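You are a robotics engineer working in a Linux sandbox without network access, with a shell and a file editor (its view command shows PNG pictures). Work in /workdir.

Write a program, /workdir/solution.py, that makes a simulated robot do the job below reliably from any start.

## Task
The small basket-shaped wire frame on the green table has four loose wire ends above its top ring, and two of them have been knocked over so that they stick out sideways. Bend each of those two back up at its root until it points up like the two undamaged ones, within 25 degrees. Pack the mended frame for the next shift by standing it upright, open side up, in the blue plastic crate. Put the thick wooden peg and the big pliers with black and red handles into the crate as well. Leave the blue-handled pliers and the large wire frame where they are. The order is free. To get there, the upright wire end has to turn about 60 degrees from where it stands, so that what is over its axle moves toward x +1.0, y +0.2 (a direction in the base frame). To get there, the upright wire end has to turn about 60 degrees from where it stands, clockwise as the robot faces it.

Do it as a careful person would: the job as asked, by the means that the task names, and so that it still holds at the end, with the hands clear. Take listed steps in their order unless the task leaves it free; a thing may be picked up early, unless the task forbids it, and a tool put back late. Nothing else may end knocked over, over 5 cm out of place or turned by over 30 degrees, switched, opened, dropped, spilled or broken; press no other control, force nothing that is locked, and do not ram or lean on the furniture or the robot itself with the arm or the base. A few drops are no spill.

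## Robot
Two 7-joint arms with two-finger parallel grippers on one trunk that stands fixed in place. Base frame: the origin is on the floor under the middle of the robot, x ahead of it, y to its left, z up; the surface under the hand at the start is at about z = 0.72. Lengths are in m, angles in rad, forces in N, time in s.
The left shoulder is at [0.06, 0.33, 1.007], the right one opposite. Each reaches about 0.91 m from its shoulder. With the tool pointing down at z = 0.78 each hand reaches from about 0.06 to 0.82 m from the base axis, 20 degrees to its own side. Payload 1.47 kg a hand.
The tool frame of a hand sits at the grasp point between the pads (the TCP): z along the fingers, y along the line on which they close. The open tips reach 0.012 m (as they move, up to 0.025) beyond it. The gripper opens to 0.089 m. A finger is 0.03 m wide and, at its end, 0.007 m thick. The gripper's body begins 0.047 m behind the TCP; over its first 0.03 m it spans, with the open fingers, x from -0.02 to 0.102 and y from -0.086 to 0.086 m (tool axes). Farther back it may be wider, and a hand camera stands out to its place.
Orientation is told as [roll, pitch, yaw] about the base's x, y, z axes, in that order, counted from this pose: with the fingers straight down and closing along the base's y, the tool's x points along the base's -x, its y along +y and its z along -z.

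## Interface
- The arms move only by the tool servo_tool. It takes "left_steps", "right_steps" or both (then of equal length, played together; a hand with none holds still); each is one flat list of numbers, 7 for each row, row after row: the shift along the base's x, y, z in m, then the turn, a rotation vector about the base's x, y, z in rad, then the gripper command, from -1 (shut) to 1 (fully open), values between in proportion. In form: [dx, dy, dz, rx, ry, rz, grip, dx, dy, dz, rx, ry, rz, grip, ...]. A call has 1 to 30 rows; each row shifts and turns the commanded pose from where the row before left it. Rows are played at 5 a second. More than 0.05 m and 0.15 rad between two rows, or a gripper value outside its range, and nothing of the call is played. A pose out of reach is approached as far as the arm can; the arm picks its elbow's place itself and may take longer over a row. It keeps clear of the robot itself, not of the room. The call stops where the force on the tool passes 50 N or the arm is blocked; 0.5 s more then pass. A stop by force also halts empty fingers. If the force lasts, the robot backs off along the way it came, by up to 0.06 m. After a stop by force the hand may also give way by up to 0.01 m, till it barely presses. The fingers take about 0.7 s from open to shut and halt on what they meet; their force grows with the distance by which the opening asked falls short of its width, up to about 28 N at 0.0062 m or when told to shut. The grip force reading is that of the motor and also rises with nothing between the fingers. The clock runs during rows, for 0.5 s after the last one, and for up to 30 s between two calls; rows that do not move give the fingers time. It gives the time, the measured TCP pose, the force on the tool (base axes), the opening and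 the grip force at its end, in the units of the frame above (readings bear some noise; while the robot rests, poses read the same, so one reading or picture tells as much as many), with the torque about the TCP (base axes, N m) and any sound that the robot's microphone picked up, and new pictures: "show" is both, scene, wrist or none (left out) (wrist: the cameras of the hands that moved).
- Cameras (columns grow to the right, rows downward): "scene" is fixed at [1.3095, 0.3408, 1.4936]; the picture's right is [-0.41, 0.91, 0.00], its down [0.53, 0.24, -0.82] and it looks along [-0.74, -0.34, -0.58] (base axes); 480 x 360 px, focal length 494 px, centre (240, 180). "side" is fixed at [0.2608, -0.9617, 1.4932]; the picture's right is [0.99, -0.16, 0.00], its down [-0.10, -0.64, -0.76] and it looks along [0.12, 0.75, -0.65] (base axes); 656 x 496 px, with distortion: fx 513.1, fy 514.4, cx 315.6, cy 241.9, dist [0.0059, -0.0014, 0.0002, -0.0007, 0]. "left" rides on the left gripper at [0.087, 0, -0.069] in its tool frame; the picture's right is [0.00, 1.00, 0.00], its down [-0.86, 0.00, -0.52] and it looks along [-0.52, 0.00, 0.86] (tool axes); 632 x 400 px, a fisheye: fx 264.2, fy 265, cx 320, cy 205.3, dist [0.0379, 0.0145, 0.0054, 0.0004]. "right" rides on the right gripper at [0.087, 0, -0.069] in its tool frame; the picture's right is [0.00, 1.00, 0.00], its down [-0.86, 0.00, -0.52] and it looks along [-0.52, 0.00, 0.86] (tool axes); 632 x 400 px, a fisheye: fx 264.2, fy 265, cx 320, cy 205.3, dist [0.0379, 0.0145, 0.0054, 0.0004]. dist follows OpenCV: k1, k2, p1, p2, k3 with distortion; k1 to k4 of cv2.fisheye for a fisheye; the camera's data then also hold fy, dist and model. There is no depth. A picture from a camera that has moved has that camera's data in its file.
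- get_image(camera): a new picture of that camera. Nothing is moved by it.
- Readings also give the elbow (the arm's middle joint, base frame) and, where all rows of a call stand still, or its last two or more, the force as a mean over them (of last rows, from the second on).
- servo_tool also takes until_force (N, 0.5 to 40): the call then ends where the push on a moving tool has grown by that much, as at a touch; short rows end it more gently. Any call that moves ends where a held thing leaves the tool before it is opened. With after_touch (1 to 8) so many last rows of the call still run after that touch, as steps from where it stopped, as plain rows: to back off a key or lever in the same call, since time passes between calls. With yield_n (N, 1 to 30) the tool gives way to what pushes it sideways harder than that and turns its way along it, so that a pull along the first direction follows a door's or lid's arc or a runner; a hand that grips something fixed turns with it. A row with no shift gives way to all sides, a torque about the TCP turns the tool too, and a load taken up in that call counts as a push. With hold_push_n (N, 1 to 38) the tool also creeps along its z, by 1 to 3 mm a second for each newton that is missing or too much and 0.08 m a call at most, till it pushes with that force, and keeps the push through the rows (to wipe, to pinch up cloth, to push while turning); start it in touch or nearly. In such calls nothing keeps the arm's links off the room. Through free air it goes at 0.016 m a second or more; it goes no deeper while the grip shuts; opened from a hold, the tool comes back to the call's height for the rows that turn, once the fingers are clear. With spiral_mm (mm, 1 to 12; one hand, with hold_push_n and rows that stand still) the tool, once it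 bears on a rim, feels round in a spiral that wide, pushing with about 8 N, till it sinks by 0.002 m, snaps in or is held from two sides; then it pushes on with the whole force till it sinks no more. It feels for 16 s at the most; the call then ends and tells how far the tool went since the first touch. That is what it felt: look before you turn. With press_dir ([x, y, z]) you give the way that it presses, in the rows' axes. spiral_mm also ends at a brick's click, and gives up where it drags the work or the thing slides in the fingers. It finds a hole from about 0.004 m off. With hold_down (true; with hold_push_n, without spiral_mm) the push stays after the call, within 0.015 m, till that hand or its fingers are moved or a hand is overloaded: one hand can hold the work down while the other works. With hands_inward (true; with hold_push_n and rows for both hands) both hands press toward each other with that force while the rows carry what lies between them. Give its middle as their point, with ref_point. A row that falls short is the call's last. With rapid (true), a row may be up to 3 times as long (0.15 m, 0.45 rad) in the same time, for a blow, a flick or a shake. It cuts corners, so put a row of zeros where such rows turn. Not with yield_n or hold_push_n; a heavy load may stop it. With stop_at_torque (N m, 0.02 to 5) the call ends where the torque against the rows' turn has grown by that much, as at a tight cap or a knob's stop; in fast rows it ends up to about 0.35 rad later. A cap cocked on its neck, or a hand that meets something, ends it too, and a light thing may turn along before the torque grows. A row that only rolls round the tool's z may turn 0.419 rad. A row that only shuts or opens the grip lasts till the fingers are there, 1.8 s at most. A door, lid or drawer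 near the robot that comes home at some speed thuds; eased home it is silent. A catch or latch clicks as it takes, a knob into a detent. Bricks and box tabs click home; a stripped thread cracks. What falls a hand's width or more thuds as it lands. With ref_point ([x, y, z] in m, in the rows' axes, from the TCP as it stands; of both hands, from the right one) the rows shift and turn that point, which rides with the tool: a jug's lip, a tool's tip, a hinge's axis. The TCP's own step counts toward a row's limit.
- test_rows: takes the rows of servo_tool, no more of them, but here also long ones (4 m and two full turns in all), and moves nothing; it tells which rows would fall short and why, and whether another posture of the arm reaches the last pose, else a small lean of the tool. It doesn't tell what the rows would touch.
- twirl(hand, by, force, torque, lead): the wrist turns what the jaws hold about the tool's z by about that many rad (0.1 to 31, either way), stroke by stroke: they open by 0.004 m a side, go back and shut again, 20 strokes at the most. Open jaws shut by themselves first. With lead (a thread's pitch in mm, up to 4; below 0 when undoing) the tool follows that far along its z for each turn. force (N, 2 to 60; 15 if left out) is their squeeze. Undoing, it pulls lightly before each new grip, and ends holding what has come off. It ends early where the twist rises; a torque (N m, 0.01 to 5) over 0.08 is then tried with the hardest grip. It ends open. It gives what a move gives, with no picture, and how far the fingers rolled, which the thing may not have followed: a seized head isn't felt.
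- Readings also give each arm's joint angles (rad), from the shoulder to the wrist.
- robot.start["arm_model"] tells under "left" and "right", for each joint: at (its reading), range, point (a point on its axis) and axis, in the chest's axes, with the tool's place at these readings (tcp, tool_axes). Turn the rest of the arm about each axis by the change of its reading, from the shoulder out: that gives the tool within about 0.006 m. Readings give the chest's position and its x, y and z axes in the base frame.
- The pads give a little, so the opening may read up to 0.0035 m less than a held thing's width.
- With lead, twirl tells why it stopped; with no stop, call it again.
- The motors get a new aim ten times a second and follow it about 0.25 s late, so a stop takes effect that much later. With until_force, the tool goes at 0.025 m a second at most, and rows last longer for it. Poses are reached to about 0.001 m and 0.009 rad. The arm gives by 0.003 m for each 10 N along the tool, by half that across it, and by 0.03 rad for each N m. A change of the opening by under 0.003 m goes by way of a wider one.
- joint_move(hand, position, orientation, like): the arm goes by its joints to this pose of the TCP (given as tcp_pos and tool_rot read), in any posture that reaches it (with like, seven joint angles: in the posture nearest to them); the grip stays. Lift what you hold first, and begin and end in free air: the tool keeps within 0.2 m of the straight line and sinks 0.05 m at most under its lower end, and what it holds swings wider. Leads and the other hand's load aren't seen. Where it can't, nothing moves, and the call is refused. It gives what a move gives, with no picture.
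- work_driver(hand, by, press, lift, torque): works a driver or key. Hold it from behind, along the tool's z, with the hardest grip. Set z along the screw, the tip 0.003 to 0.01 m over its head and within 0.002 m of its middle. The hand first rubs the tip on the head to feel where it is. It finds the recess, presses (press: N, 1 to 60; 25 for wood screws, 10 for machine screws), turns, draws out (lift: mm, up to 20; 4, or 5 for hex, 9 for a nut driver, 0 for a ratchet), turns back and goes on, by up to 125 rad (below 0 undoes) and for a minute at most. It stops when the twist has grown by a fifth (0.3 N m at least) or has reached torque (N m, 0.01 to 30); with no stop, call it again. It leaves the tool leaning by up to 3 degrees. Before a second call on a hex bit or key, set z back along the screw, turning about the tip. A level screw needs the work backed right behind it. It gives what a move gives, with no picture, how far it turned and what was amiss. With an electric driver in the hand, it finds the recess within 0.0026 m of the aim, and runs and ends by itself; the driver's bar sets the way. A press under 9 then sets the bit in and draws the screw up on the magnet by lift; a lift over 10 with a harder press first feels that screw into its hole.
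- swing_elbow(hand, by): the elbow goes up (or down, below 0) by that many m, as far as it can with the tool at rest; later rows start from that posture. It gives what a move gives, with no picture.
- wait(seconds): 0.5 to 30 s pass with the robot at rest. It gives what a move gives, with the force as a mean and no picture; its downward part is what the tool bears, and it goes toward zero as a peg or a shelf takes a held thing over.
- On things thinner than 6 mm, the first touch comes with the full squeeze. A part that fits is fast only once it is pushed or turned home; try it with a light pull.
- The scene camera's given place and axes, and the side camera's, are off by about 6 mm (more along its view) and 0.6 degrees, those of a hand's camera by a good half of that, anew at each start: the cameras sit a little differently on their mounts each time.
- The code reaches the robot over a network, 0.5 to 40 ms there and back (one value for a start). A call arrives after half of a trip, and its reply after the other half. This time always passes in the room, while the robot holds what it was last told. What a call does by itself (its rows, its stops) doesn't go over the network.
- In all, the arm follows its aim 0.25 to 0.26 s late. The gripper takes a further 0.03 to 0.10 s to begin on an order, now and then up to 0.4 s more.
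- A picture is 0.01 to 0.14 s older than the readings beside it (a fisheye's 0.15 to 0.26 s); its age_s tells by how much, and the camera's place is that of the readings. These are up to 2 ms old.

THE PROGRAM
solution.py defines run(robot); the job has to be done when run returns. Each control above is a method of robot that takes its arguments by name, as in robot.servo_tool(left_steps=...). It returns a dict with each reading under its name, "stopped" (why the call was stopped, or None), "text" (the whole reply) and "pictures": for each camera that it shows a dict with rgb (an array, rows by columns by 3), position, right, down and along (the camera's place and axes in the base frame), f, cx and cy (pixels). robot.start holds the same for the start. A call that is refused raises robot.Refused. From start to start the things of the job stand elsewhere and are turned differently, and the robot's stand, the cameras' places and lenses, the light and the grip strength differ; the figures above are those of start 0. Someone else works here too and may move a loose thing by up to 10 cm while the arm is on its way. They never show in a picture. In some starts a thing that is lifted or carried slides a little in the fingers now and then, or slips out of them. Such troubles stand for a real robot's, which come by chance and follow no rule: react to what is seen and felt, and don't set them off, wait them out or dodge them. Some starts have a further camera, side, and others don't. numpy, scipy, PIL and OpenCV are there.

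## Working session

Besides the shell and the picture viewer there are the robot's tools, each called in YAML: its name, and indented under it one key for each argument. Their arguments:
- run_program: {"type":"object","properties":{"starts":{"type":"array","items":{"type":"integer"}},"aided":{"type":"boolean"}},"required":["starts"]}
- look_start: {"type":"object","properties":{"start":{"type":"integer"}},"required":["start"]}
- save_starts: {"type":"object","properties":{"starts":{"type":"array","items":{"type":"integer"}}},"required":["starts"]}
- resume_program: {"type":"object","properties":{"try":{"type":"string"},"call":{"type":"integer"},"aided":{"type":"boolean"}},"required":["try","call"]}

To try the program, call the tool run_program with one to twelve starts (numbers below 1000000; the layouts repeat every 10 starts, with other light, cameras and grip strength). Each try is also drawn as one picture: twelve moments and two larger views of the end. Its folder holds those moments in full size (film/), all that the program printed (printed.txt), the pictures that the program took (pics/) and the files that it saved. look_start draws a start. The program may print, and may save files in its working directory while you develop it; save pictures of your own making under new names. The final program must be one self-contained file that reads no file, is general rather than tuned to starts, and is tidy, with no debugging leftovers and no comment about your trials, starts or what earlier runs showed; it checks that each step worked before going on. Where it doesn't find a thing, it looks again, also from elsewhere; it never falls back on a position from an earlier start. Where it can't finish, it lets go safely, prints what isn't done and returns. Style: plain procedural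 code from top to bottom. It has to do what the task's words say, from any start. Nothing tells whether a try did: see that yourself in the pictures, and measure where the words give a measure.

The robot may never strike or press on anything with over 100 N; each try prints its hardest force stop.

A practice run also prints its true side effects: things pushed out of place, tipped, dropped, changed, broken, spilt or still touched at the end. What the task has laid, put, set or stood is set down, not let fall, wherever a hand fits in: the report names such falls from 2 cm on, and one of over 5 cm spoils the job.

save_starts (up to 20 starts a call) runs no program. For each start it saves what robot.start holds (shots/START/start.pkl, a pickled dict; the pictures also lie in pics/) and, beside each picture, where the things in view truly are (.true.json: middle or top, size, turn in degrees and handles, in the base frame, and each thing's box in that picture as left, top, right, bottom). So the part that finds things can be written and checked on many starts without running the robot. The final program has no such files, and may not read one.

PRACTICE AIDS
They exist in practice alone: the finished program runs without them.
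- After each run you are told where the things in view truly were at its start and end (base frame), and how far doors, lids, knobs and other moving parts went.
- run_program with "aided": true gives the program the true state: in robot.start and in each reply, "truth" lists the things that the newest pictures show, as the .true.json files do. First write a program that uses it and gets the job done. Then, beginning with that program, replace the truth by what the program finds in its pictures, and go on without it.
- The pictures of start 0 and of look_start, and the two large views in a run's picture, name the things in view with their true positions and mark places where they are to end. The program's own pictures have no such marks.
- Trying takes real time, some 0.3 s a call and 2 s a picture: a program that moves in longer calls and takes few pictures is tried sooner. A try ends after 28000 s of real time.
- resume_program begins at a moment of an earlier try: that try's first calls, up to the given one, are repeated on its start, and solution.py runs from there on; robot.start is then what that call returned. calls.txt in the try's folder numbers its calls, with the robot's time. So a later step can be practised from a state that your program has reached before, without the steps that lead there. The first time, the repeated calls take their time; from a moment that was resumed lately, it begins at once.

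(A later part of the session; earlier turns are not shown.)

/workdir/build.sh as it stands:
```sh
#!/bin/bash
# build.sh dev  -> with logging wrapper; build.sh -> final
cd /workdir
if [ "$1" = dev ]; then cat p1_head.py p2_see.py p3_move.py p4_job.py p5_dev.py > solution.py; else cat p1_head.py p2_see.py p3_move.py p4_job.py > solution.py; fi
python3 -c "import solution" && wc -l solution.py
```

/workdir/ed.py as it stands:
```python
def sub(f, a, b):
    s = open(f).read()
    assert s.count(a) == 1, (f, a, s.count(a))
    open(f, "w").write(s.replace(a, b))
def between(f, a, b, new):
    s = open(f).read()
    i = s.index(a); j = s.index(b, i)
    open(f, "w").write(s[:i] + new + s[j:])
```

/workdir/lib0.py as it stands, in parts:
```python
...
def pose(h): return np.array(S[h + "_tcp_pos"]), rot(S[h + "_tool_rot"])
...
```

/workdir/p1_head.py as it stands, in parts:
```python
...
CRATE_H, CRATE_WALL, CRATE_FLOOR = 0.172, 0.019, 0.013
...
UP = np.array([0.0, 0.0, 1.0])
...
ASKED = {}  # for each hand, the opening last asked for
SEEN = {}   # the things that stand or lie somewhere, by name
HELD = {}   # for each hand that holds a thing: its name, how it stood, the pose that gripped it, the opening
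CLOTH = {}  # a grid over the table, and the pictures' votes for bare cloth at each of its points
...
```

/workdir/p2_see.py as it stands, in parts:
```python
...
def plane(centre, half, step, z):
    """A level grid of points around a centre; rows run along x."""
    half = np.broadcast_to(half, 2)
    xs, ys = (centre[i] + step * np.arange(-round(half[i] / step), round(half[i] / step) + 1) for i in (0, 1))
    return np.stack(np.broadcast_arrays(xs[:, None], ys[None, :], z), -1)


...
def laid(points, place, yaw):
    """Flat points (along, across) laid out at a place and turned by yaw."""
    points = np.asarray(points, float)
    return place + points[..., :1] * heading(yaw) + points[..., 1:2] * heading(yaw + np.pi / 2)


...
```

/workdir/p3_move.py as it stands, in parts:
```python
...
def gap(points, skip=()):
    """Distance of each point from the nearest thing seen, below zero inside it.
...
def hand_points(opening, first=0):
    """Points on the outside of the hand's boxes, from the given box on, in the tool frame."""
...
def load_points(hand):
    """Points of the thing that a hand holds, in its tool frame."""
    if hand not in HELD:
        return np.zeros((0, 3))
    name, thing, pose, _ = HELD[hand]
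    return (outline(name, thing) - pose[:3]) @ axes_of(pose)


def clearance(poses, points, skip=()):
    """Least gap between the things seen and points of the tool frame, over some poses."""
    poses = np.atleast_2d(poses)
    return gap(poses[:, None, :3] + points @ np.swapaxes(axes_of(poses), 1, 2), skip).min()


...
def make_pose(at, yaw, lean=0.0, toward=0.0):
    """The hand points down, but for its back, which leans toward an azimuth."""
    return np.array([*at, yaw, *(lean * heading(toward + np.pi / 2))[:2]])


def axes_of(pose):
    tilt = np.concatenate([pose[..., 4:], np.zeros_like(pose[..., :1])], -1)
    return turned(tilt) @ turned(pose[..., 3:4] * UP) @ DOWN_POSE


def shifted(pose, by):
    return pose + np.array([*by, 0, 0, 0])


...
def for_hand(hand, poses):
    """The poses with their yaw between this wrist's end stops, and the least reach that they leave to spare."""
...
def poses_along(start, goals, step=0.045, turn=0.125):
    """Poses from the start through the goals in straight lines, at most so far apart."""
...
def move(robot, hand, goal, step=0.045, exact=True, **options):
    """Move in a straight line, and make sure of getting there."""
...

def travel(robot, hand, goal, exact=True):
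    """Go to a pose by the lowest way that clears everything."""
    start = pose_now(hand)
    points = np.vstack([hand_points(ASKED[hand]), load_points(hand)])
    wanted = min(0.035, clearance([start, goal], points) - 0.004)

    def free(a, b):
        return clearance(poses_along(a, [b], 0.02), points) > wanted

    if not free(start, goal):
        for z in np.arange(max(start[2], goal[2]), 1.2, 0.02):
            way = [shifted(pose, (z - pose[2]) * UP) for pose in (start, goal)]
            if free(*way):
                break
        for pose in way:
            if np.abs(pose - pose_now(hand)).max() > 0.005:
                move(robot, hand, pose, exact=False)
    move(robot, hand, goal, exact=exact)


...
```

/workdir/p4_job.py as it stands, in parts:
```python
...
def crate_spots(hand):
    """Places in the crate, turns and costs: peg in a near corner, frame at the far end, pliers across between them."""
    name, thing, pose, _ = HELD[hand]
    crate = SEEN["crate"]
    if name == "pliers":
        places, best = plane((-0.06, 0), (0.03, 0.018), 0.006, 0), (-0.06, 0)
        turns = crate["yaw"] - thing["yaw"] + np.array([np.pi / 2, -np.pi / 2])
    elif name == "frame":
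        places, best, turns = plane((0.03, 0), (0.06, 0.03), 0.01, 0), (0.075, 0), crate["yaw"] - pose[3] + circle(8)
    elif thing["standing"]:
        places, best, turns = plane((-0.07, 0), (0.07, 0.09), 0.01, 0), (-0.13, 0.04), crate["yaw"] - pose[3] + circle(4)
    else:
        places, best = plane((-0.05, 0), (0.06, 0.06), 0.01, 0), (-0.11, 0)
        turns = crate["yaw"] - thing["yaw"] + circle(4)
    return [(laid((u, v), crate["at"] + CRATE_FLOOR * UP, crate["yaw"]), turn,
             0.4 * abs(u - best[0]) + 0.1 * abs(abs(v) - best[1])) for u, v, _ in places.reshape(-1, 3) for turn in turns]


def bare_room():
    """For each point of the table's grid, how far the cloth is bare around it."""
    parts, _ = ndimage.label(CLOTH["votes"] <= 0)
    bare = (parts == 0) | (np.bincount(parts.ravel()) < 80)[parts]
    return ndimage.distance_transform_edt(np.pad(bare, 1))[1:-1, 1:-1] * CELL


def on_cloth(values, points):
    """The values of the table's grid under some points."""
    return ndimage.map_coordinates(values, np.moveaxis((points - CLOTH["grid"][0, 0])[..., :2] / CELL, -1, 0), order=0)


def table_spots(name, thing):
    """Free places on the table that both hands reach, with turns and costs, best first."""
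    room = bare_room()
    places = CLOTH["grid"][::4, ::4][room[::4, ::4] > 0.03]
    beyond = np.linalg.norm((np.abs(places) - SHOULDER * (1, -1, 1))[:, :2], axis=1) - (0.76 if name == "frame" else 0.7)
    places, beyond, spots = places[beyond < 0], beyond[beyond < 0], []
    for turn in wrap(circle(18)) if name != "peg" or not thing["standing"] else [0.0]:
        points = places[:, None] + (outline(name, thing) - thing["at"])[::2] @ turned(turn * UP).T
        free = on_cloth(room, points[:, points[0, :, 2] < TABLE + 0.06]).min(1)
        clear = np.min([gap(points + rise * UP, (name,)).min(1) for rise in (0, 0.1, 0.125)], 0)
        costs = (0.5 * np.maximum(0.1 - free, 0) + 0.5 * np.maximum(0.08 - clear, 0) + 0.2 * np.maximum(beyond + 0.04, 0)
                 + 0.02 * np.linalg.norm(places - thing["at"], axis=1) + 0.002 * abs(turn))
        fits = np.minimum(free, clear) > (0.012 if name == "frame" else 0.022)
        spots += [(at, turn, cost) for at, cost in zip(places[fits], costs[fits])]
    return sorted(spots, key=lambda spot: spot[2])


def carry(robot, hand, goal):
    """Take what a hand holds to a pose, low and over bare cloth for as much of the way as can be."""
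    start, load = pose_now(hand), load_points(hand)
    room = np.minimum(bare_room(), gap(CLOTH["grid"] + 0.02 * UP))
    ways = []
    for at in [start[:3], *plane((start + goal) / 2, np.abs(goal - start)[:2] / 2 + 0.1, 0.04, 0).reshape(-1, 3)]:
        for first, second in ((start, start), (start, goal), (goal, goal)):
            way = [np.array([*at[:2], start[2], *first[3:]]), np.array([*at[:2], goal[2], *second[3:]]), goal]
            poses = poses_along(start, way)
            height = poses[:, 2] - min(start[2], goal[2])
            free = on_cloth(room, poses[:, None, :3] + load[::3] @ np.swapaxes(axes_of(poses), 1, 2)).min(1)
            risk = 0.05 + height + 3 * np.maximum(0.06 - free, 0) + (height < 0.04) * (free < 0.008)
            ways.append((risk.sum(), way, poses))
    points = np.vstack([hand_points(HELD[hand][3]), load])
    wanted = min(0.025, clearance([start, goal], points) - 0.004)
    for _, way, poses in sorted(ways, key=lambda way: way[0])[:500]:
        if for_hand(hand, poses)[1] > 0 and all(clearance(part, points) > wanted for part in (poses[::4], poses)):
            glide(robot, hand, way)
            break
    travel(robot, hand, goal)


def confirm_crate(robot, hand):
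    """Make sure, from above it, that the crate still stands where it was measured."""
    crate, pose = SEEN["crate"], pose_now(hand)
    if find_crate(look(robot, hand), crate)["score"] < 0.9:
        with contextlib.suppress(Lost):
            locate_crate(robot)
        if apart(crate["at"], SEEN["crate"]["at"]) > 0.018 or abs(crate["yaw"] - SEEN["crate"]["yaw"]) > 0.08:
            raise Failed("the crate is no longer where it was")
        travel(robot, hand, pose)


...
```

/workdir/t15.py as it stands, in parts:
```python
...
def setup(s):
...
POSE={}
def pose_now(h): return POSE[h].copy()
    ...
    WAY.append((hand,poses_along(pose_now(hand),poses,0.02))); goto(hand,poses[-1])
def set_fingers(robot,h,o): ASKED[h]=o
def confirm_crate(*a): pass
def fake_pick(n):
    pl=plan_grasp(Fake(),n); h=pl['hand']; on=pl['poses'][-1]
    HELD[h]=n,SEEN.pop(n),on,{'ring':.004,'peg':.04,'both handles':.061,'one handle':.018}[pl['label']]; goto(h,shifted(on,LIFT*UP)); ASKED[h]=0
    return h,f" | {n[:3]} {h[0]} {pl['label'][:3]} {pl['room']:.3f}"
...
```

View /workdir/v/m.png

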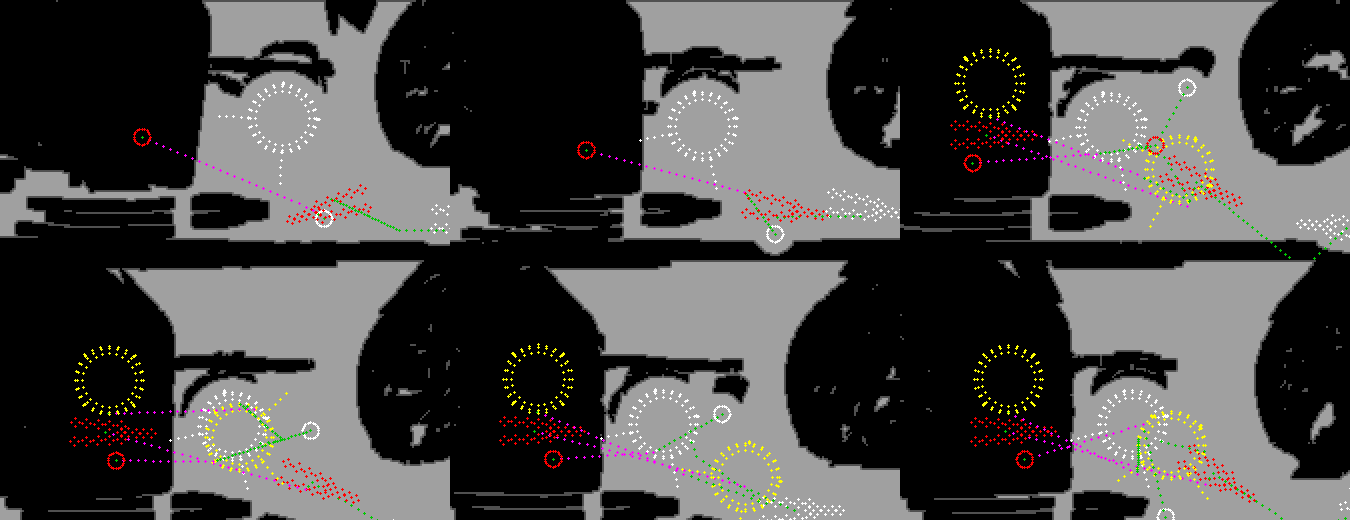

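```bash
cd /workdir && python3 - <<'E'
from ed import *
f = "p4_job.py"
sub(f, '''0.4 * abs(u - best[0]) + 0.1''', '''0.7 * abs(u - best[0]) + 0.1''')
sub(f, '''+ 0.002 * abs(turn))''', '''+ 0.005 * abs(turn) * (name == "pliers"))''')
between(f, "def carry(", "def confirm_crate(", '''def carry(robot, hand, goal):
    """Take what a hand holds to a pose, low and over bare cloth for as much of the way as can be."""
    start, load = pose_now(hand), load_points(hand)
    room = np.minimum(bare_room(), gap(CLOTH["grid"] + 0.02 * UP))

    def risk(way):
        poses = poses_along(start, way)
        height = poses[:, 2] - min(start[2], goal[2])
        free = on_cloth(room, poses[:, None, :3] + load[::3] @ np.swapaxes(axes_of(poses), 1, 2)).min(1)
        return np.sum(0.05 + height + 3 * np.maximum(0.06 - free, 0) + (height < 0.04) * (free < 0.008))

    points = np.vstack([hand_points(HELD[hand][3]), load])
    wanted = min(0.02, clearance([start, goal], points) - 0.006)
    stops = plane((start + goal) / 2, np.abs(goal - start)[:2] / 2 + 0.1, 0.03, 0).reshape(-1, 3)
    plain = way_to(hand, goal)
    ways = [[np.array([*at[:2], start[2], *first[3:]]), np.array([*at[:2], goal[2], *second[3:]]), goal]
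            for at in [start, *stops[on_cloth(room, stops) > 0.03]]
            for first, second in ((start, start), (start, goal), (goal, goal))]
    for way in sorted([plain, *ways], key=risk):
        poses = poses_along(start, way)
        if way is plain or (for_hand(hand, poses)[1] > 0 and clearance(poses[::4], points) > wanted
                            and clearance(poses, points) > wanted):
            break
    follow(robot, hand, way)


''')
between("p3_move.py", "def travel(", "def set_fingers(", '''def way_to(hand, goal):
    """The corners of the lowest way to a pose that clears everything: straight, or up, across and down."""
    start = pose_now(hand)
    points = np.vstack([hand_points(ASKED[hand]), load_points(hand)])
    wanted = min(0.035, clearance([start, goal], points) - 0.004)

    def free(a, b):
        return clearance(poses_along(a, [b], 0.02), points) > wanted

    if free(start, goal):
        return [goal]
    for z in np.arange(max(start[2], goal[2]), 1.2, 0.02):
        corners = [shifted(pose, (z - pose[2]) * UP) for pose in (start, goal)]
        if free(*corners):
            break
    return [*corners, goal]


def follow(robot, hand, way, exact=True):
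    for corner in way[:-1]:
        if np.abs(corner - pose_now(hand)).max() > 0.005:
            move(robot, hand, corner, exact=False)
    move(robot, hand, way[-1], exact=exact)


def travel(robot, hand, goal, exact=True):
    follow(robot, hand, way_to(hand, goal), exact)


''')
E
./build.sh dev && python3 t15.py 0 1 2 3 4 5 6 7 8 9 | sed 's/spots 12//; s/ [0-9]s / /g'
```

```text
1356 solution.py
L0 | peg l peg 0.123 > C[-0.13 -0.04] r0.009 zmax 0.24 turn 1.6 | pli r one 0.008 > [ 0.43 -0.26] r0.067 zmax 0.04 turn 0.0 | pli l bot 0.051 > C[-0.06  0.  ] r0.006 zmax 0.24 turn 0.1 0s
    | fra l rin 0.012 > [ 0.57 -0.2 ] r0.081 zmax 0.04 turn 0.7 0s
   | fra l rin 0.009 > C[0.07 0.01] r0.026 zmax 0.22 turn 0.1 0s
L1 | pli r bot 0.018 > [ 0.49 -0.16] r0.049 zmax 0.34 turn 0.0 | pli l bot 0.049 > C[-0.06  0.01] r0.014 zmax 0.24 turn 0.1 0s
    | fra l rin 0.012 > [ 0.53 -0.12] r0.083 zmax 0.04 turn 0.7 0s
   | fra l rin 0.009 > C[0.07 0.  ] r0.025 zmax 0.22 turn 0.3 | peg r peg 0.061 > [ 0.59 -0.06] r0.132 zmax 0.04 turn 0.0 | peg l peg 0.103 > C[-0.13  0.04] r0.009 zmax 0.24 turn 1.6 1s
L2 | pli l bot 0.064 > C[-0.06 -0.  ] r0.025 zmax 0.24 turn 0.1 0s
    | fra l rin 0.012 > [ 0.45 -0.18] r0.073 zmax 0.04 turn 1.0 0s
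   | fra l rin 0.009 > C[ 0.07 -0.  ] r0.025 zmax 0.22 turn 0.0 | peg l peg 0.070 > C[-0.13 -0.02] r0.021 zmax 0.24 turn 3.5 1s
L3 | pli r one 0.032 > [ 0.41 -0.22] r0.055 zmax 0.04 turn 0.7 | pli l bot 0.042 > C[-0.06 -0.01] r0.014 zmax 0.24 turn 0.2 0s
    | fra l rin 0.014 > [ 0.51 -0.02] r0.074 zmax 0.04 turn 2.1 0s
   | fra l rin 0.009 > C[ 0.07 -0.  ] r0.025 zmax 0.22 turn 3.1 | peg r peg 0.021 > [ 0.49 -0.16] r0.097 zmax 0.04 turn 0.0 | peg l peg 0.053 > C[-0.13 -0.04] r0.009 zmax 0.24 turn 1.6 1s
L4 | pli r bot 0.026 > [ 0.39 -0.22] r0.028 zmax 0.04 turn 0.3 | pli l bot 0.027 > C[-0.06 -0.01] r0.014 zmax 0.24 turn 0.3 0s
    | fra l rin 0.012 > [ 0.51 -0.02] r0.073 zmax 0.04 turn 2.1 0s
   | fra l rin 0.009 > C[0.07 0.  ] r0.025 zmax 0.22 turn 3.1 | peg l peg 0.035 > C[-0.13 -0.02] r0.021 zmax 0.24 turn 3.1 1s
L5 | peg l peg 0.081 > C[-0.13 -0.04] r0.009 zmax 0.24 turn 1.4 | pli r one 0.023 > [ 0.43 -0.24] r0.052 zmax 0.34 turn 2.8 | pli l bot 0.065 > C[-0.06 -0.  ] r0.006 zmax 0.24 turn 2.7 0s
    | fra l rin 0.014 > [ 0.57 -0.18] r0.088 zmax 0.04 turn 0.7 0s
   | fra l rin 0.009 > C[0.07 0.01] r0.026 zmax 0.22 turn 0.0 0s
L6 | pli l bot 0.035 > C[-0.06 -0.01] r0.014 zmax 0.24 turn 0.0 0s
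    | fra l rin 0.012 > [ 0.41 -0.16] r0.039 zmax 0.04 turn 0.3 0s
   | fra l rin 0.009 > C[ 0.07 -0.  ] r0.025 zmax 0.22 turn 0.7 | peg l peg 0.059 > C[-0.13 -0.04] r0.009 zmax 0.24 turn 1.6 1s
L7 | pli r one 0.027 > [ 0.43 -0.24] r0.062 zmax 0.04 turn 0.3 | pli l bot 0.050 > C[-0.06 -0.01] r0.014 zmax 0.24 turn 0.2 0s
    | fra l rin 0.012 > [ 0.47 -0.18] r0.061 zmax 0.04 turn 0.3 0s
   | fra l rin 0.009 > C[ 0.07 -0.  ] r0.025 zmax 0.22 turn 0.6 | peg r peg 0.055 > [ 0.55 -0.1 ] r0.146 zmax 0.04 turn 0.0 | peg l peg 0.108 > C[-0.13 -0.04] r0.009 zmax 0.24 turn 1.6 1s
L8 | pli r bot 0.024 > [ 0.41 -0.22] r0.054 zmax 0.32 turn 0.0 | pli l bot 0.042 > C[-0.06 -0.01] r0.014 zmax 0.24 turn 0.6 0s
    | fra l rin 0.012 > [ 0.49 -0.1 ] r0.038 zmax 0.04 turn 0.3 0s
   | fra l rin 0.009 > C[ 0.07 -0.  ] r0.025 zmax 0.22 turn 1.8 | peg l peg 0.152 > C[-0.13 -0.04] r0.009 zmax 0.24 turn 1.6 1s
L9 | pli r one 0.027 > [ 0.41 -0.22] r0.066 zmax 0.04 turn 0.0 | pli l bot 0.060 > C[-0.06  0.01] r0.014 zmax 0.24 turn 0.0 0s
    | fra l rin 0.012 > [ 0.51 -0.16] r0.042 zmax 0.04 turn 0.3 0s
   | fra l rin 0.009 > C[ 0.07 -0.  ] r0.025 zmax 0.22 turn 0.7 | peg r peg 0.025 > [ 0.51 -0.14] r0.154 zmax 0.04 turn 0.0 | peg l peg 0.083 > C[-0.13  0.04] r0.009 zmax 0.24 turn 1.6 1s
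```

View /workdir/v/m.png

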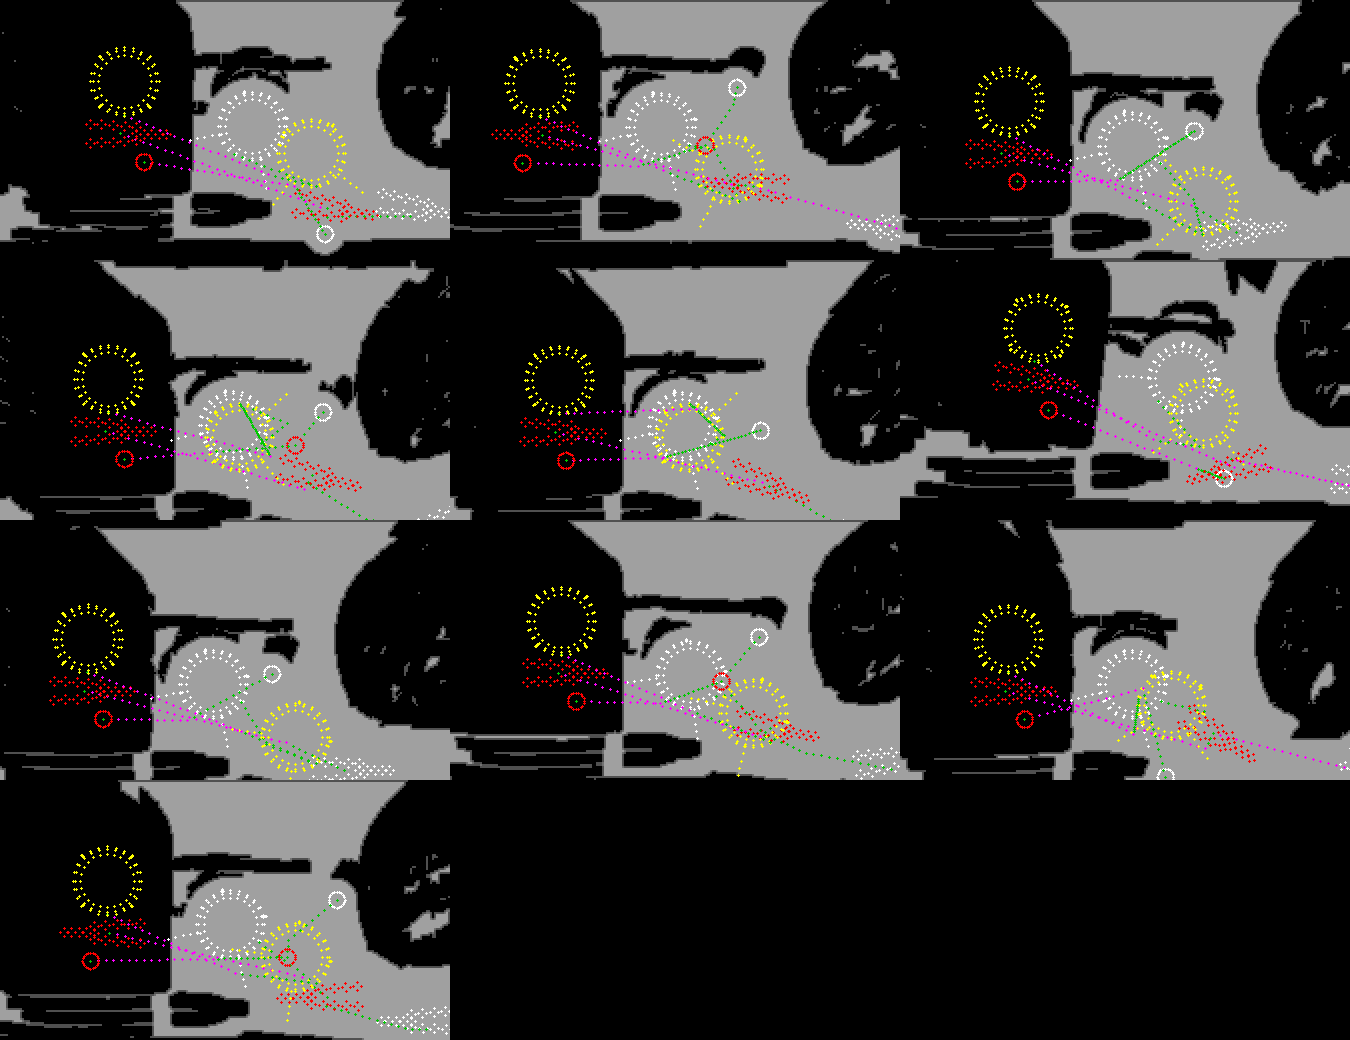

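```bash
cd /workdir && python3 - <<'E'
from ed import *
f = "p4_job.py"
sub(f, '''    return [(laid((u, v), crate["at"] + CRATE_FLOOR * UP, crate["yaw"]), turn,
             0.7 * abs(u - best[0]) + 0.1 * abs(abs(v) - best[1])) for u, v, _ in places.reshape(-1, 3) for turn in turns]
''', '''    weights = (0.7, 0.1) if name == "peg" else (0.3, 0.02)
    return [(laid((u, v), crate["at"] + CRATE_FLOOR * UP, crate["yaw"]), turn, np.abs((u - best[0], abs(v) - best[1])) @ weights)
            for u, v, _ in places.reshape(-1, 3) for turn in turns]
''')
sub(f, '''        return np.sum(0.05 + height + 3 * np.maximum(0.06 - free, 0) + (height < 0.04) * (free < 0.008))
''', '''        sweeps = (height < 0.04) & (free < 0.008) & (HELD[hand][0] != "pliers")   # should it slide down
        return np.sum(0.05 + height + 3 * np.maximum(0.06 + 0.2 * height - free, 0) + sweeps)
''')
E
./build.sh dev && python3 t15.py 0 1 5 8 | sed 's/spots 12//; s/ [0-9]s / /g'
```

```text
1358 solution.py
L0 | peg l peg 0.123 > C[-0.13 -0.04] r0.009 zmax 0.24 turn 1.6 | pli r one 0.008 > [ 0.43 -0.26] r0.067 zmax 0.04 turn 0.0 | pli l bot 0.051 > C[-0.05 -0.01] r0.012 zmax 0.24 turn 0.1 0s
    | fra l rin 0.012 > [ 0.57 -0.2 ] r0.081 zmax 0.04 turn 0.7 0s
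   | fra l rin 0.009 > C[ 0.07 -0.  ] r0.022 zmax 0.22 turn 0.1 0s
L1 | pli r bot 0.018 > [ 0.49 -0.16] r0.049 zmax 0.34 turn 0.0 | pli l bot 0.049 > C[-0.06  0.01] r0.014 zmax 0.24 turn 0.1 0s
    | fra l rin 0.012 > [ 0.53 -0.12] r0.083 zmax 0.04 turn 0.7 0s
   | fra l rin 0.009 > C[0.07 0.  ] r0.025 zmax 0.22 turn 0.3 | peg r peg 0.061 > [ 0.59 -0.06] r0.132 zmax 0.04 turn 0.0 | peg l peg 0.103 > C[-0.13  0.04] r0.009 zmax 0.24 turn 1.6 1s
L5 | peg l peg 0.081 > C[-0.13 -0.04] r0.009 zmax 0.24 turn 1.4 | pli r one 0.023 > [ 0.43 -0.24] r0.052 zmax 0.04 turn 2.8 | pli l bot 0.065 > C[-0.05 -0.01] r0.012 zmax 0.24 turn 2.7 0s
    | fra l rin 0.014 > [ 0.57 -0.18] r0.088 zmax 0.04 turn 0.7 0s
   | fra l rin 0.009 > C[ 0.07 -0.  ] r0.022 zmax 0.22 turn 0.0 0s
L8 | pli r bot 0.024 > [ 0.41 -0.22] r0.054 zmax 0.32 turn 0.0 | pli l bot 0.042 > C[-0.06 -0.01] r0.014 zmax 0.24 turn 0.6 0s
    | fra l rin 0.012 > [ 0.49 -0.1 ] r0.038 zmax 0.04 turn 0.3 0s
   | fra l rin 0.009 > C[ 0.07 -0.  ] r0.025 zmax 0.22 turn 1.8 | peg l peg 0.152 > C[-0.13 -0.04] r0.009 zmax 0.24 turn 1.6 1s
```

```bash
cd /workdir && cat > t18.py <<'E'
import sys; sys.argv=['x']
exec(open('t15.py').read().split("if __name__")[0])
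for s in (1,8):
    setup(20+s); POSE.update(left=make_pose((.3,.56,1.12),1.4),right=make_pose((.3,-.56,1.12),-1.4))
    h,m=fake_pick('pliers'); p=pose_now(h); pts=np.vstack([hand_points(.061),load_points(h)]); room=bare_room()
    print(m,np.round(p,3),SEEN['big frame']['at'],'edge',[round(float(x),3) for x in np.arange(.2,.5,.005) if on_cloth(room,np.array([[x,p[1]+.15,0]]))[0]>0][:1])
    for dx in (0,-.01,-.02,-.03,-.04): print(dx,[round(float(clearance(shifted(p,(dx,dy,0)),pts)),3) for dy in np.arange(0,.3,.04)])
E
python3 t18.py
```

```text
 | pli r bot 0.018 [ 0.384 -0.538  0.778 -4.801  0.     0.   ] [ 0.66552864 -0.4529063   0.72      ] edge [0.355]
0 [0.022, 0.011, 0.008, 0.011, 0.017, 0.031, 0.05, 0.074]
-0.01 [0.031, 0.021, 0.018, 0.021, 0.027, 0.04, 0.058, 0.082]
-0.02 [0.041, 0.031, 0.028, 0.031, 0.037, 0.049, 0.067, 0.09]
-0.03 [0.05, 0.041, 0.038, 0.041, 0.046, 0.058, 0.076, 0.098]
-0.04 [0.06, 0.051, 0.048, 0.051, 0.056, 0.068, 0.084, 0.106]
 | pli r bot 0.024 [ 0.316 -0.609  0.778 -5.284  0.     0.   ] [ 0.57731033 -0.49240868  0.72      ] edge [0.26]
0 [0.012, 0.003, -0.001, -0.005, -0.007, -0.0, 0.015, 0.035]
-0.01 [0.021, 0.013, 0.009, 0.004, 0.003, 0.01, 0.024, 0.044]
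-0.02 [0.031, 0.023, 0.019, 0.014, 0.013, 0.019, 0.033, 0.052]
-0.03 [0.04, 0.033, 0.029, 0.024, 0.023, 0.029, 0.042, 0.06]
-0.04 [0.05, 0.043, 0.039, 0.034, 0.033, 0.039, 0.051, 0.069]
```

```bash
cd /workdir && python3 - <<'E'
from ed import *
f = "p4_job.py"
sub(f, '''/ 2 + 0.1, 0.03, 0).reshape(-1, 3)''', '''/ 2 + 0.1, 0.02, 0).reshape(-1, 3)''')
sub(f, '''on_cloth(room, stops) > 0.03]]''', '''on_cloth(room, stops) > 0.012]]''')
E
./build.sh dev && python3 t15.py 0 1 5 8 | grep pli
```

```text
1358 solution.py
L0 | peg l peg 0.123 > C[-0.13 -0.04] r0.009 zmax 0.24 turn 1.6 1s | pli r one 0.008 > [ 0.43 -0.26] r0.067 zmax 0.04 turn 0.0 0s | pli l bot 0.051 > C[-0.05 -0.01] r0.012 zmax 0.24 turn 0.1 0s
L1 | pli r bot 0.018 > [ 0.49 -0.16] r0.049 zmax 0.34 turn 0.0 1s | pli l bot 0.049 > C[-0.06  0.01] r0.014 zmax 0.24 turn 0.1 1s
L5 | peg l peg 0.081 > C[-0.13 -0.04] r0.009 zmax 0.24 turn 1.4 1s | pli r one 0.023 > [ 0.43 -0.24] r0.052 zmax 0.04 turn 2.8 1s | pli l bot 0.065 > C[-0.05 -0.01] r0.012 zmax 0.24 turn 2.7 1s
L8 | pli r bot 0.024 > [ 0.41 -0.22] r0.054 zmax 0.04 turn 0.0 1s | pli l bot 0.042 > C[-0.06 -0.01] r0.014 zmax 0.24 turn 0.6 0s
```

```bash
cd /workdir && python3 - <<'E'
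from ed import *
f = "p4_job.py"
sub(f, '''    wanted = min(0.02, clearance([start, goal], points) - 0.006)
''', '''    at_ends = clearance([start, goal], points)
    wanted = min(0.02, at_ends - max(at_ends / 2, 0.003))
''')
E
./build.sh dev && python3 t15.py 1 8 | grep pli
```

```text
1359 solution.py
L1 | pli r bot 0.018 > [ 0.49 -0.16] r0.049 zmax 0.04 turn 0.0 1s | pli l bot 0.049 > C[-0.06  0.01] r0.014 zmax 0.24 turn 0.1 1s
L8 | pli r bot 0.024 > [ 0.41 -0.22] r0.054 zmax 0.04 turn 0.0 1s | pli l bot 0.042 > C[-0.06 -0.01] r0.014 zmax 0.24 turn 0.6 0s
```

run_program:
  starts: [5,0,4,8]
  aided: true

```text
start 5: the program ran to its end; ended at 493 s after 269 calls; force stops 0; side effects: none; picture: runs/018_start5/film.png
truly, at the start (base frame, m): small started wire frame middle [0.66, -0.125, 0.77], turned 164.0 degrees; crate top [0.711, 0.233, 0.733], turned 173.0 degrees; thick wooden mandrel middle [0.415, -0.231, 0.78], turned -4.0 degrees; combination pliers middle [0.394, -0.612, 0.728], turned -94.0 degrees
truly, at the end (base frame, m): small started wire frame middle [0.785, 0.226, 0.784], turned -156.0 degrees; crate top [0.712, 0.233, 0.733], turned 173.0 degrees; thick wooden mandrel middle [0.569, 0.179, 0.793], turned 73.0 degrees; combination pliers middle [0.637, 0.216, 0.741], turned -98.0 degrees; raised wire end middle [0.58, -0.517, 0.966], turned to -0.0 degrees (shut 0.0, open 178.0); raised wire end middle middle [0.595, -0.508, 0.977], turned to 0.0 degrees (shut 0.0, open 178.0); raised wire end tip middle [0.614, -0.493, 0.987], turned to -0.0 degrees (shut 0.0, open 178.0); steel parts dish middle [0.43, 0.68, 0.741], turned 180.0 degrees; wire S-hook middle [0.51, 0.57, 0.722], turned -55.0 degrees
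truly, parts that move: pliers handle turns from 0 (shut) to 32 (open) degrees: 1 at the start, -0 to 6 on the way, -0 at the end; pliers handle turns from 0 (shut) to 32 (open) degrees: 6 at the start, 6 to 6 on the way, 6 at the end; pliers handle turns from 0 (shut) to 32 (open) degrees: 1 at the start, 1 to 1 on the way, 1 at the end; raised wire end turns from 0 (shut) to 178 (open) degrees: -0 at the start, -0 to -0 on the way, -0 at the end; raised wire end middle turns from 0 (shut) to 178 (open) degrees: 0 at the start, 0 to 0 on the way, 0 at the end; raised wire end tip turns from 0 (shut) to 178 (open) degrees: -0 at the start, -0 to -0 on the way, -0 at the end; short hooked wire end middle turns from 0 (shut) to 178 (open) degrees: 0 at the start, 0 to 0 on the way, 0 at the end; upright wire end turns from 0 (shut) to 178 (open) degrees: -60 at the start, -60 to -0 on the way, -0 at the end
Trouble: the peg slipped out of the fingers
Trouble: the peg slipped out of the fingers
Trouble: the frame is no longer where it was

start 0: the program crashed; ended at 191 s after 109 calls; force stops 0; side effects: none; picture: runs/018_start0/film.png
truly, at the start (base frame, m): small started wire frame middle [0.64, -0.05, 0.77], turned 180.0 degrees; crate top [0.681, 0.259, 0.733], turned 180.0 degrees; thick wooden mandrel middle [0.37, -0.233, 0.78], turned 87.0 degrees; combination pliers middle [0.423, -0.469, 0.728], turned -98.0 degrees; small blue pliers middle [0.419, 0.0, 0.727], turned -85.0 degrees; pliers handle middle [0.443, 0.012, 0.726], turned to 6.0 degrees (shut 0.0, open 32.0); raised wire end tip middle [0.614, -0.493, 0.987], turned to -0.0 degrees (shut 0.0, open 178.0); raised wire end middle middle [0.595, -0.508, 0.977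], turned to 0.0 degrees (shut 0.0, open 178.0); short cut length of wire middle [0.404, 0.31, 0.721]; long cut length of wire middle [0.37, 0.345, 0.721]; middle cut length of wire middle [0.439, 0.33, 0.721]
truly, at the end (base frame, m): small started wire frame middle [0.64, -0.05, 0.77], turned 180.0 degrees; crate top [0.681, 0.259, 0.733], turned 180.0 degrees; thick wooden mandrel middle [0.37, -0.233, 0.78], turned 87.0 degrees; combination pliers middle [0.616, 0.237, 0.741], turned -91.0 degrees; plastic crate middle [0.681, 0.258, 0.806], turned 180.0 degrees; pliers handle middle [0.641, 0.251, 0.741], turned to -0.0 degrees (shut 0.0, open 32.0); kinked length of wire middle [0.646, 0.387, 0.721]; middle cut length of wire middle [0.439, 0.33, 0.721]; short cut length of wire middle [0.404, 0.31, 0.721]; long piece of binding wire middle [0.792, 0.054, 0.721]; small wire hoop middle [0.6, 0.48, 0.721], turned 180.0 degrees; long cut length of wire middle [0.37, 0.345, 0.721]; pliers handle middle [0.443, 0.012, 0.726], turned to 6.0 degrees (shut 0.0, open 32.0); small blue pliers middle [0.419, 0.0, 0.727], turned -85.0 degrees; raised wire end middle [0.58, -0.517, 0.966], turned to -0.0 degrees (shut 0.0, open 178.0); raised wire end middle middle [0.595, -0.508, 0.977], turned to 0.0 degrees (shut 0.0, open 178.0)
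truly, parts that move: pliers handle turns from 0 (shut) to 32 (open) degrees: 6 at the start, 1 to 6 on the way, 2.2 at the end; raised wire end tip turns from 0 (shut) to 178 (open) degrees: -0 at the start, -0 to -0 on the way, -0 at the end; raised wire end middle turns from 0 (shut) to 178 (open) degrees: 0 at the start, 0 to 0 on the way, 0 at the end; pliers handle turns from 0 (shut) to 32 (open) degrees: 6 at the start, 6 to 6 on the way, 6 at the end; pliers handle turns from 0 (shut) to 32 (open) degrees: 1 at the start, 1 to 1 on the way, 1 at the end; raised wire end turns from 0 (shut) to 178 (open) degrees: -0 at the start, -0 to -0 on the way, -0 at the end; short hooked wire end middle turns from 0 (shut) to 178 (open) degrees: 0 at the start, 0 to 0 on the way, 0 at the end; upright wire end tip turns from 0 (shut) to 178 (open) degrees: -0 at the start, -0 to -0 on the way, -0 at the end
Trouble: the pliers is no longer where it was
Trouble: the hand met something on its way to the pliers
Traceback (most recent call last):
  File "solution.py", line 1355, in run
    try: _run(spy)
         ~~~~^^^^^
  File "solution.py", line 1264, in run
    pack(robot, "pliers")
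    ~~~~^^^^^^^^^^^^^^^^^
  File "solution.py", line 1204, in pack
    return attempts(robot, step, 10)
  File "solution.py", line 1161, in attempts
    if step():
       ~~~~^^
  File "solution.py", line 1198, in step
    pick(robot, name)
    ~~~~^^^^^^^^^^^^^
  File "solution.py", line 1327, in g
    log(f"#{SPY[0].n}", fname, after(r, *a, **k), f"({time.process_time() - t:.1f}s)")
                               ~~~~~^^^^^^^^^^^^
  File "solution.py", line 1338, in <lambda>
    traced("pick", lambda r, robot, name: name + " " + hs(*HELD))
                                                       ~~^^^^^^^
TypeError: hs() missing 1 required positional argument: 'h'

start 4: the program crashed; ended at 139 s after 75 calls; force stops 0; side effects: none; picture: runs/018_start4/film.png
truly, at the start (base frame, m): small started wire frame middle [0.54, 0.0, 0.77], turned 180.0 degrees; crate top [0.581, 0.309, 0.733], turned 180.0 degrees; thick wooden mandrel middle [0.529, -0.196, 0.78], turned 122.0 degrees; combination pliers middle [0.261, -0.501, 0.728], turned -91.0 degrees; raised wire end tip middle [0.514, -0.443, 0.987], turned to -0.0 degrees (shut 0.0, open 178.0); raised wire end middle middle [0.495, -0.458, 0.977], turned to 0.0 degrees (shut 0.0, open 178.0)
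truly, at the end (base frame, m): small started wire frame middle [0.54, 0.0, 0.77], turned 180.0 degrees; crate top [0.581, 0.309, 0.733], turned 180.0 degrees; thick wooden mandrel middle [0.529, -0.196, 0.78], turned 122.0 degrees; combination pliers middle [0.334, -0.263, 0.728], turned -70.0 degrees; pliers handle middle [0.352, -0.242, 0.728], turned to -0.0 degrees (shut 0.0, open 32.0); straight wire end tip middle [0.493, -0.348, 0.869], turned to -0.0 degrees (shut 0.0, open 178.0); raised wire end middle [0.48, -0.467, 0.966], turned to -0.0 degrees (shut 0.0, open 178.0); raised wire end middle middle [0.495, -0.458, 0.977], turned to 0.0 degrees (shut 0.0, open 178.0); raised wire end tip middle [0.514, -0.443, 0.987], turned to -0.0 degrees (shut 0.0, open 178.0); pliers handle middle [0.343, 0.062, 0.726], turned to 6.0 degrees (shut 0.0, open 32.0); small blue pliers middle [0.319, 0.05, 0.727], turned -85.0 degrees; large wire frame middle [0.606, -0.516, 0.87], turned 180.0 degrees; short hooked wire end middle middle [0.682, -0.51, 0.988], turned to 0.0 degrees (shut 0.0, open 178.0); short hooked wire end tip middle [0.693, -0.511, 0.997], turned to -0.0 degrees (shut 0.0, open 178.0)
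truly, parts that move: raised wire end tip turns from 0 (shut) to 178 (open) degrees: -0 at the start, -0 to -0 on the way, -0 at the end; raised wire end middle turns from 0 (shut) to 178 (open) degrees: 0 at the start, 0 to 0 on the way, 0 at the end; pliers handle turns from 0 (shut) to 32 (open) degrees: 1 at the start, -0 to 6 on the way, -0 at the end; short hooked wire end tip turns from 0 (shut) to 178 (open) degrees: -0 at the start, -0 to -0 on the way, -0 at the end; pliers handle turns from 0 (shut) to 32 (open) degrees: 1 at the start, 1 to 1 on the way, 1 at the end; pliers handle turns from 0 (shut) to 32 (open) degrees: 6 at the start, 6 to 6 on the way, 6 at the end; short hooked wire end middle turns from 0 (shut) to 178 (open) degrees: 0 at the start, 0 to 0 on the way, 0 at the end; long hooked wire end tip turns from 0 (shut) to 178 (open) degrees: 0 at the start, 0 to 0 on the way, 0 at the end
Trouble: the hand met something on its way to the pliers
Traceback (most recent call last):
  File "solution.py", line 1355, in run
    try: _run(spy)
         ~~~~^^^^^
  File "solution.py", line 1264, in run
    pack(robot, "pliers")
    ~~~~^^^^^^^^^^^^^^^^^
  File "solution.py", line 1204, in pack
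    return attempts(robot, step, 10)
  File "solution.py", line 1161, in attempts
    if step():
       ~~~~^^
  File "solution.py", line 1198, in step
    pick(robot, name)
    ~~~~^^^^^^^^^^^^^
  File "solution.py", line 1327, in g
    log(f"#{SPY[0].n}", fname, after(r, *a, **k), f"({time.process_time() - t:.1f}s)")
                               ~~~~~^^^^^^^^^^^^
  File "solution.py", line 1338, in <lambda>
    traced("pick", lambda r, robot, name: name + " " + hs(*HELD))
                                                       ~~^^^^^^^
TypeError: hs() missing 1 required positional argument: 'h'

start 8: the program ran to its end; ended at 411 s after 236 calls; force stops 1, the hardest at 50 N; side effects: none; picture: runs/018_start8/film.png
truly, at the start (base frame, m): small started wire frame middle [0.54, 0.0, 0.77], turned 180.0 degrees; crate top [0.581, 0.309, 0.733], turned 180.0 degrees; thick wooden mandrel middle [0.31, -0.09, 0.78], turned 34.0 degrees; combination pliers middle [0.294, -0.616, 0.728], turned -122.0 degrees; raised wire end tip middle [0.514, -0.443, 0.987], turned to -0.0 degrees (shut 0.0, open 178.0); raised wire end middle middle [0.495, -0.458, 0.977], turned to 0.0 degrees (shut 0.0, open 178.0); raised wire end middle [0.48, -0.467, 0.966], turned to -0.0 degrees (shut 0.0, open 178.0); pliers handle middle [0.343, 0.062, 0.726], turned to 6.0 degrees (shut 0.0, open 32.0); small blue pliers middle [0.319, 0.05, 0.727], turned -85.0 degrees; plastic crate middle [0.581, 0.308, 0.806], turned 180.0 degrees
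truly, at the end (base frame, m): small started wire frame middle [0.652, 0.306, 0.784], turned -58.0 degrees; crate top [0.581, 0.309, 0.733], turned 180.0 degrees; thick wooden mandrel middle [0.447, 0.343, 0.793], turned 34.0 degrees; combination pliers middle [0.514, 0.292, 0.741], turned -91.0 degrees; raised wire end middle [0.48, -0.467, 0.966], turned to -0.0 degrees (shut 0.0, open 178.0); raised wire end middle middle [0.495, -0.458, 0.977], turned to 0.0 degrees (shut 0.0, open 178.0); raised wire end tip middle [0.514, -0.443, 0.987], turned to -0.0 degrees (shut 0.0, open 178.0); short hooked wire end middle middle [0.682, -0.51, 0.988], turned to 0.0 degrees (shut 0.0, open 178.0); upright wire end tip middle [0.587, 0.368, 0.896], turned to -0.0 degrees (shut 0.0, open 178.0); short hooked wire end tip middle [0.693, -0.511, 0.997], turned to -0.0 degrees (shut 0.0, open 178.0); large wire frame middle [0.606, -0.516, 0.87], turned 180.0 degrees; wire S-hook middle [0.41, 0.62, 0.722], turned -55.0 degrees; steel parts dish middle [0.33, 0.73, 0.741], turned 180.0 degrees; upright wire end middle middle [0.589, 0.366, 0.866], turned to 0.0 degrees (shut 0.0, open 178.0); long cut length of wire middle [0.27, 0.395, 0.721]; middle cut length of wire middle [0.339, 0.38, 0.721]
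truly, parts that move: raised wire end tip turns from 0 (shut) to 178 (open) degrees: -0 at the start, -0 to -0 on the way, -0 at the end; raised wire end middle turns from 0 (shut) to 178 (open) degrees: 0 at the start, 0 to 0 on the way, 0 at the end; raised wire end turns from 0 (shut) to 178 (open) degrees: -0 at the start, -0 to -0 on the way, -0 at the end; pliers handle turns from 0 (shut) to 32 (open) degrees: 6 at the start, -0 to 6 on the way, -0 at the end; pliers handle turns from 0 (shut) to 32 (open) degrees: 1 at the start, 1 to 1 on the way, 1 at the end; pliers handle turns from 0 (shut) to 32 (open) degrees: 6 at the start, 6 to 6 on the way, 6 at the end; short hooked wire end middle turns from 0 (shut) to 178 (open) degrees: 0 at the start, 0 to 0 on the way, 0 at the end; short hooked wire end tip turns from 0 (shut) to 178 (open) degrees: -0 at the start, -0 to -0 on the way, -0 at the end
```

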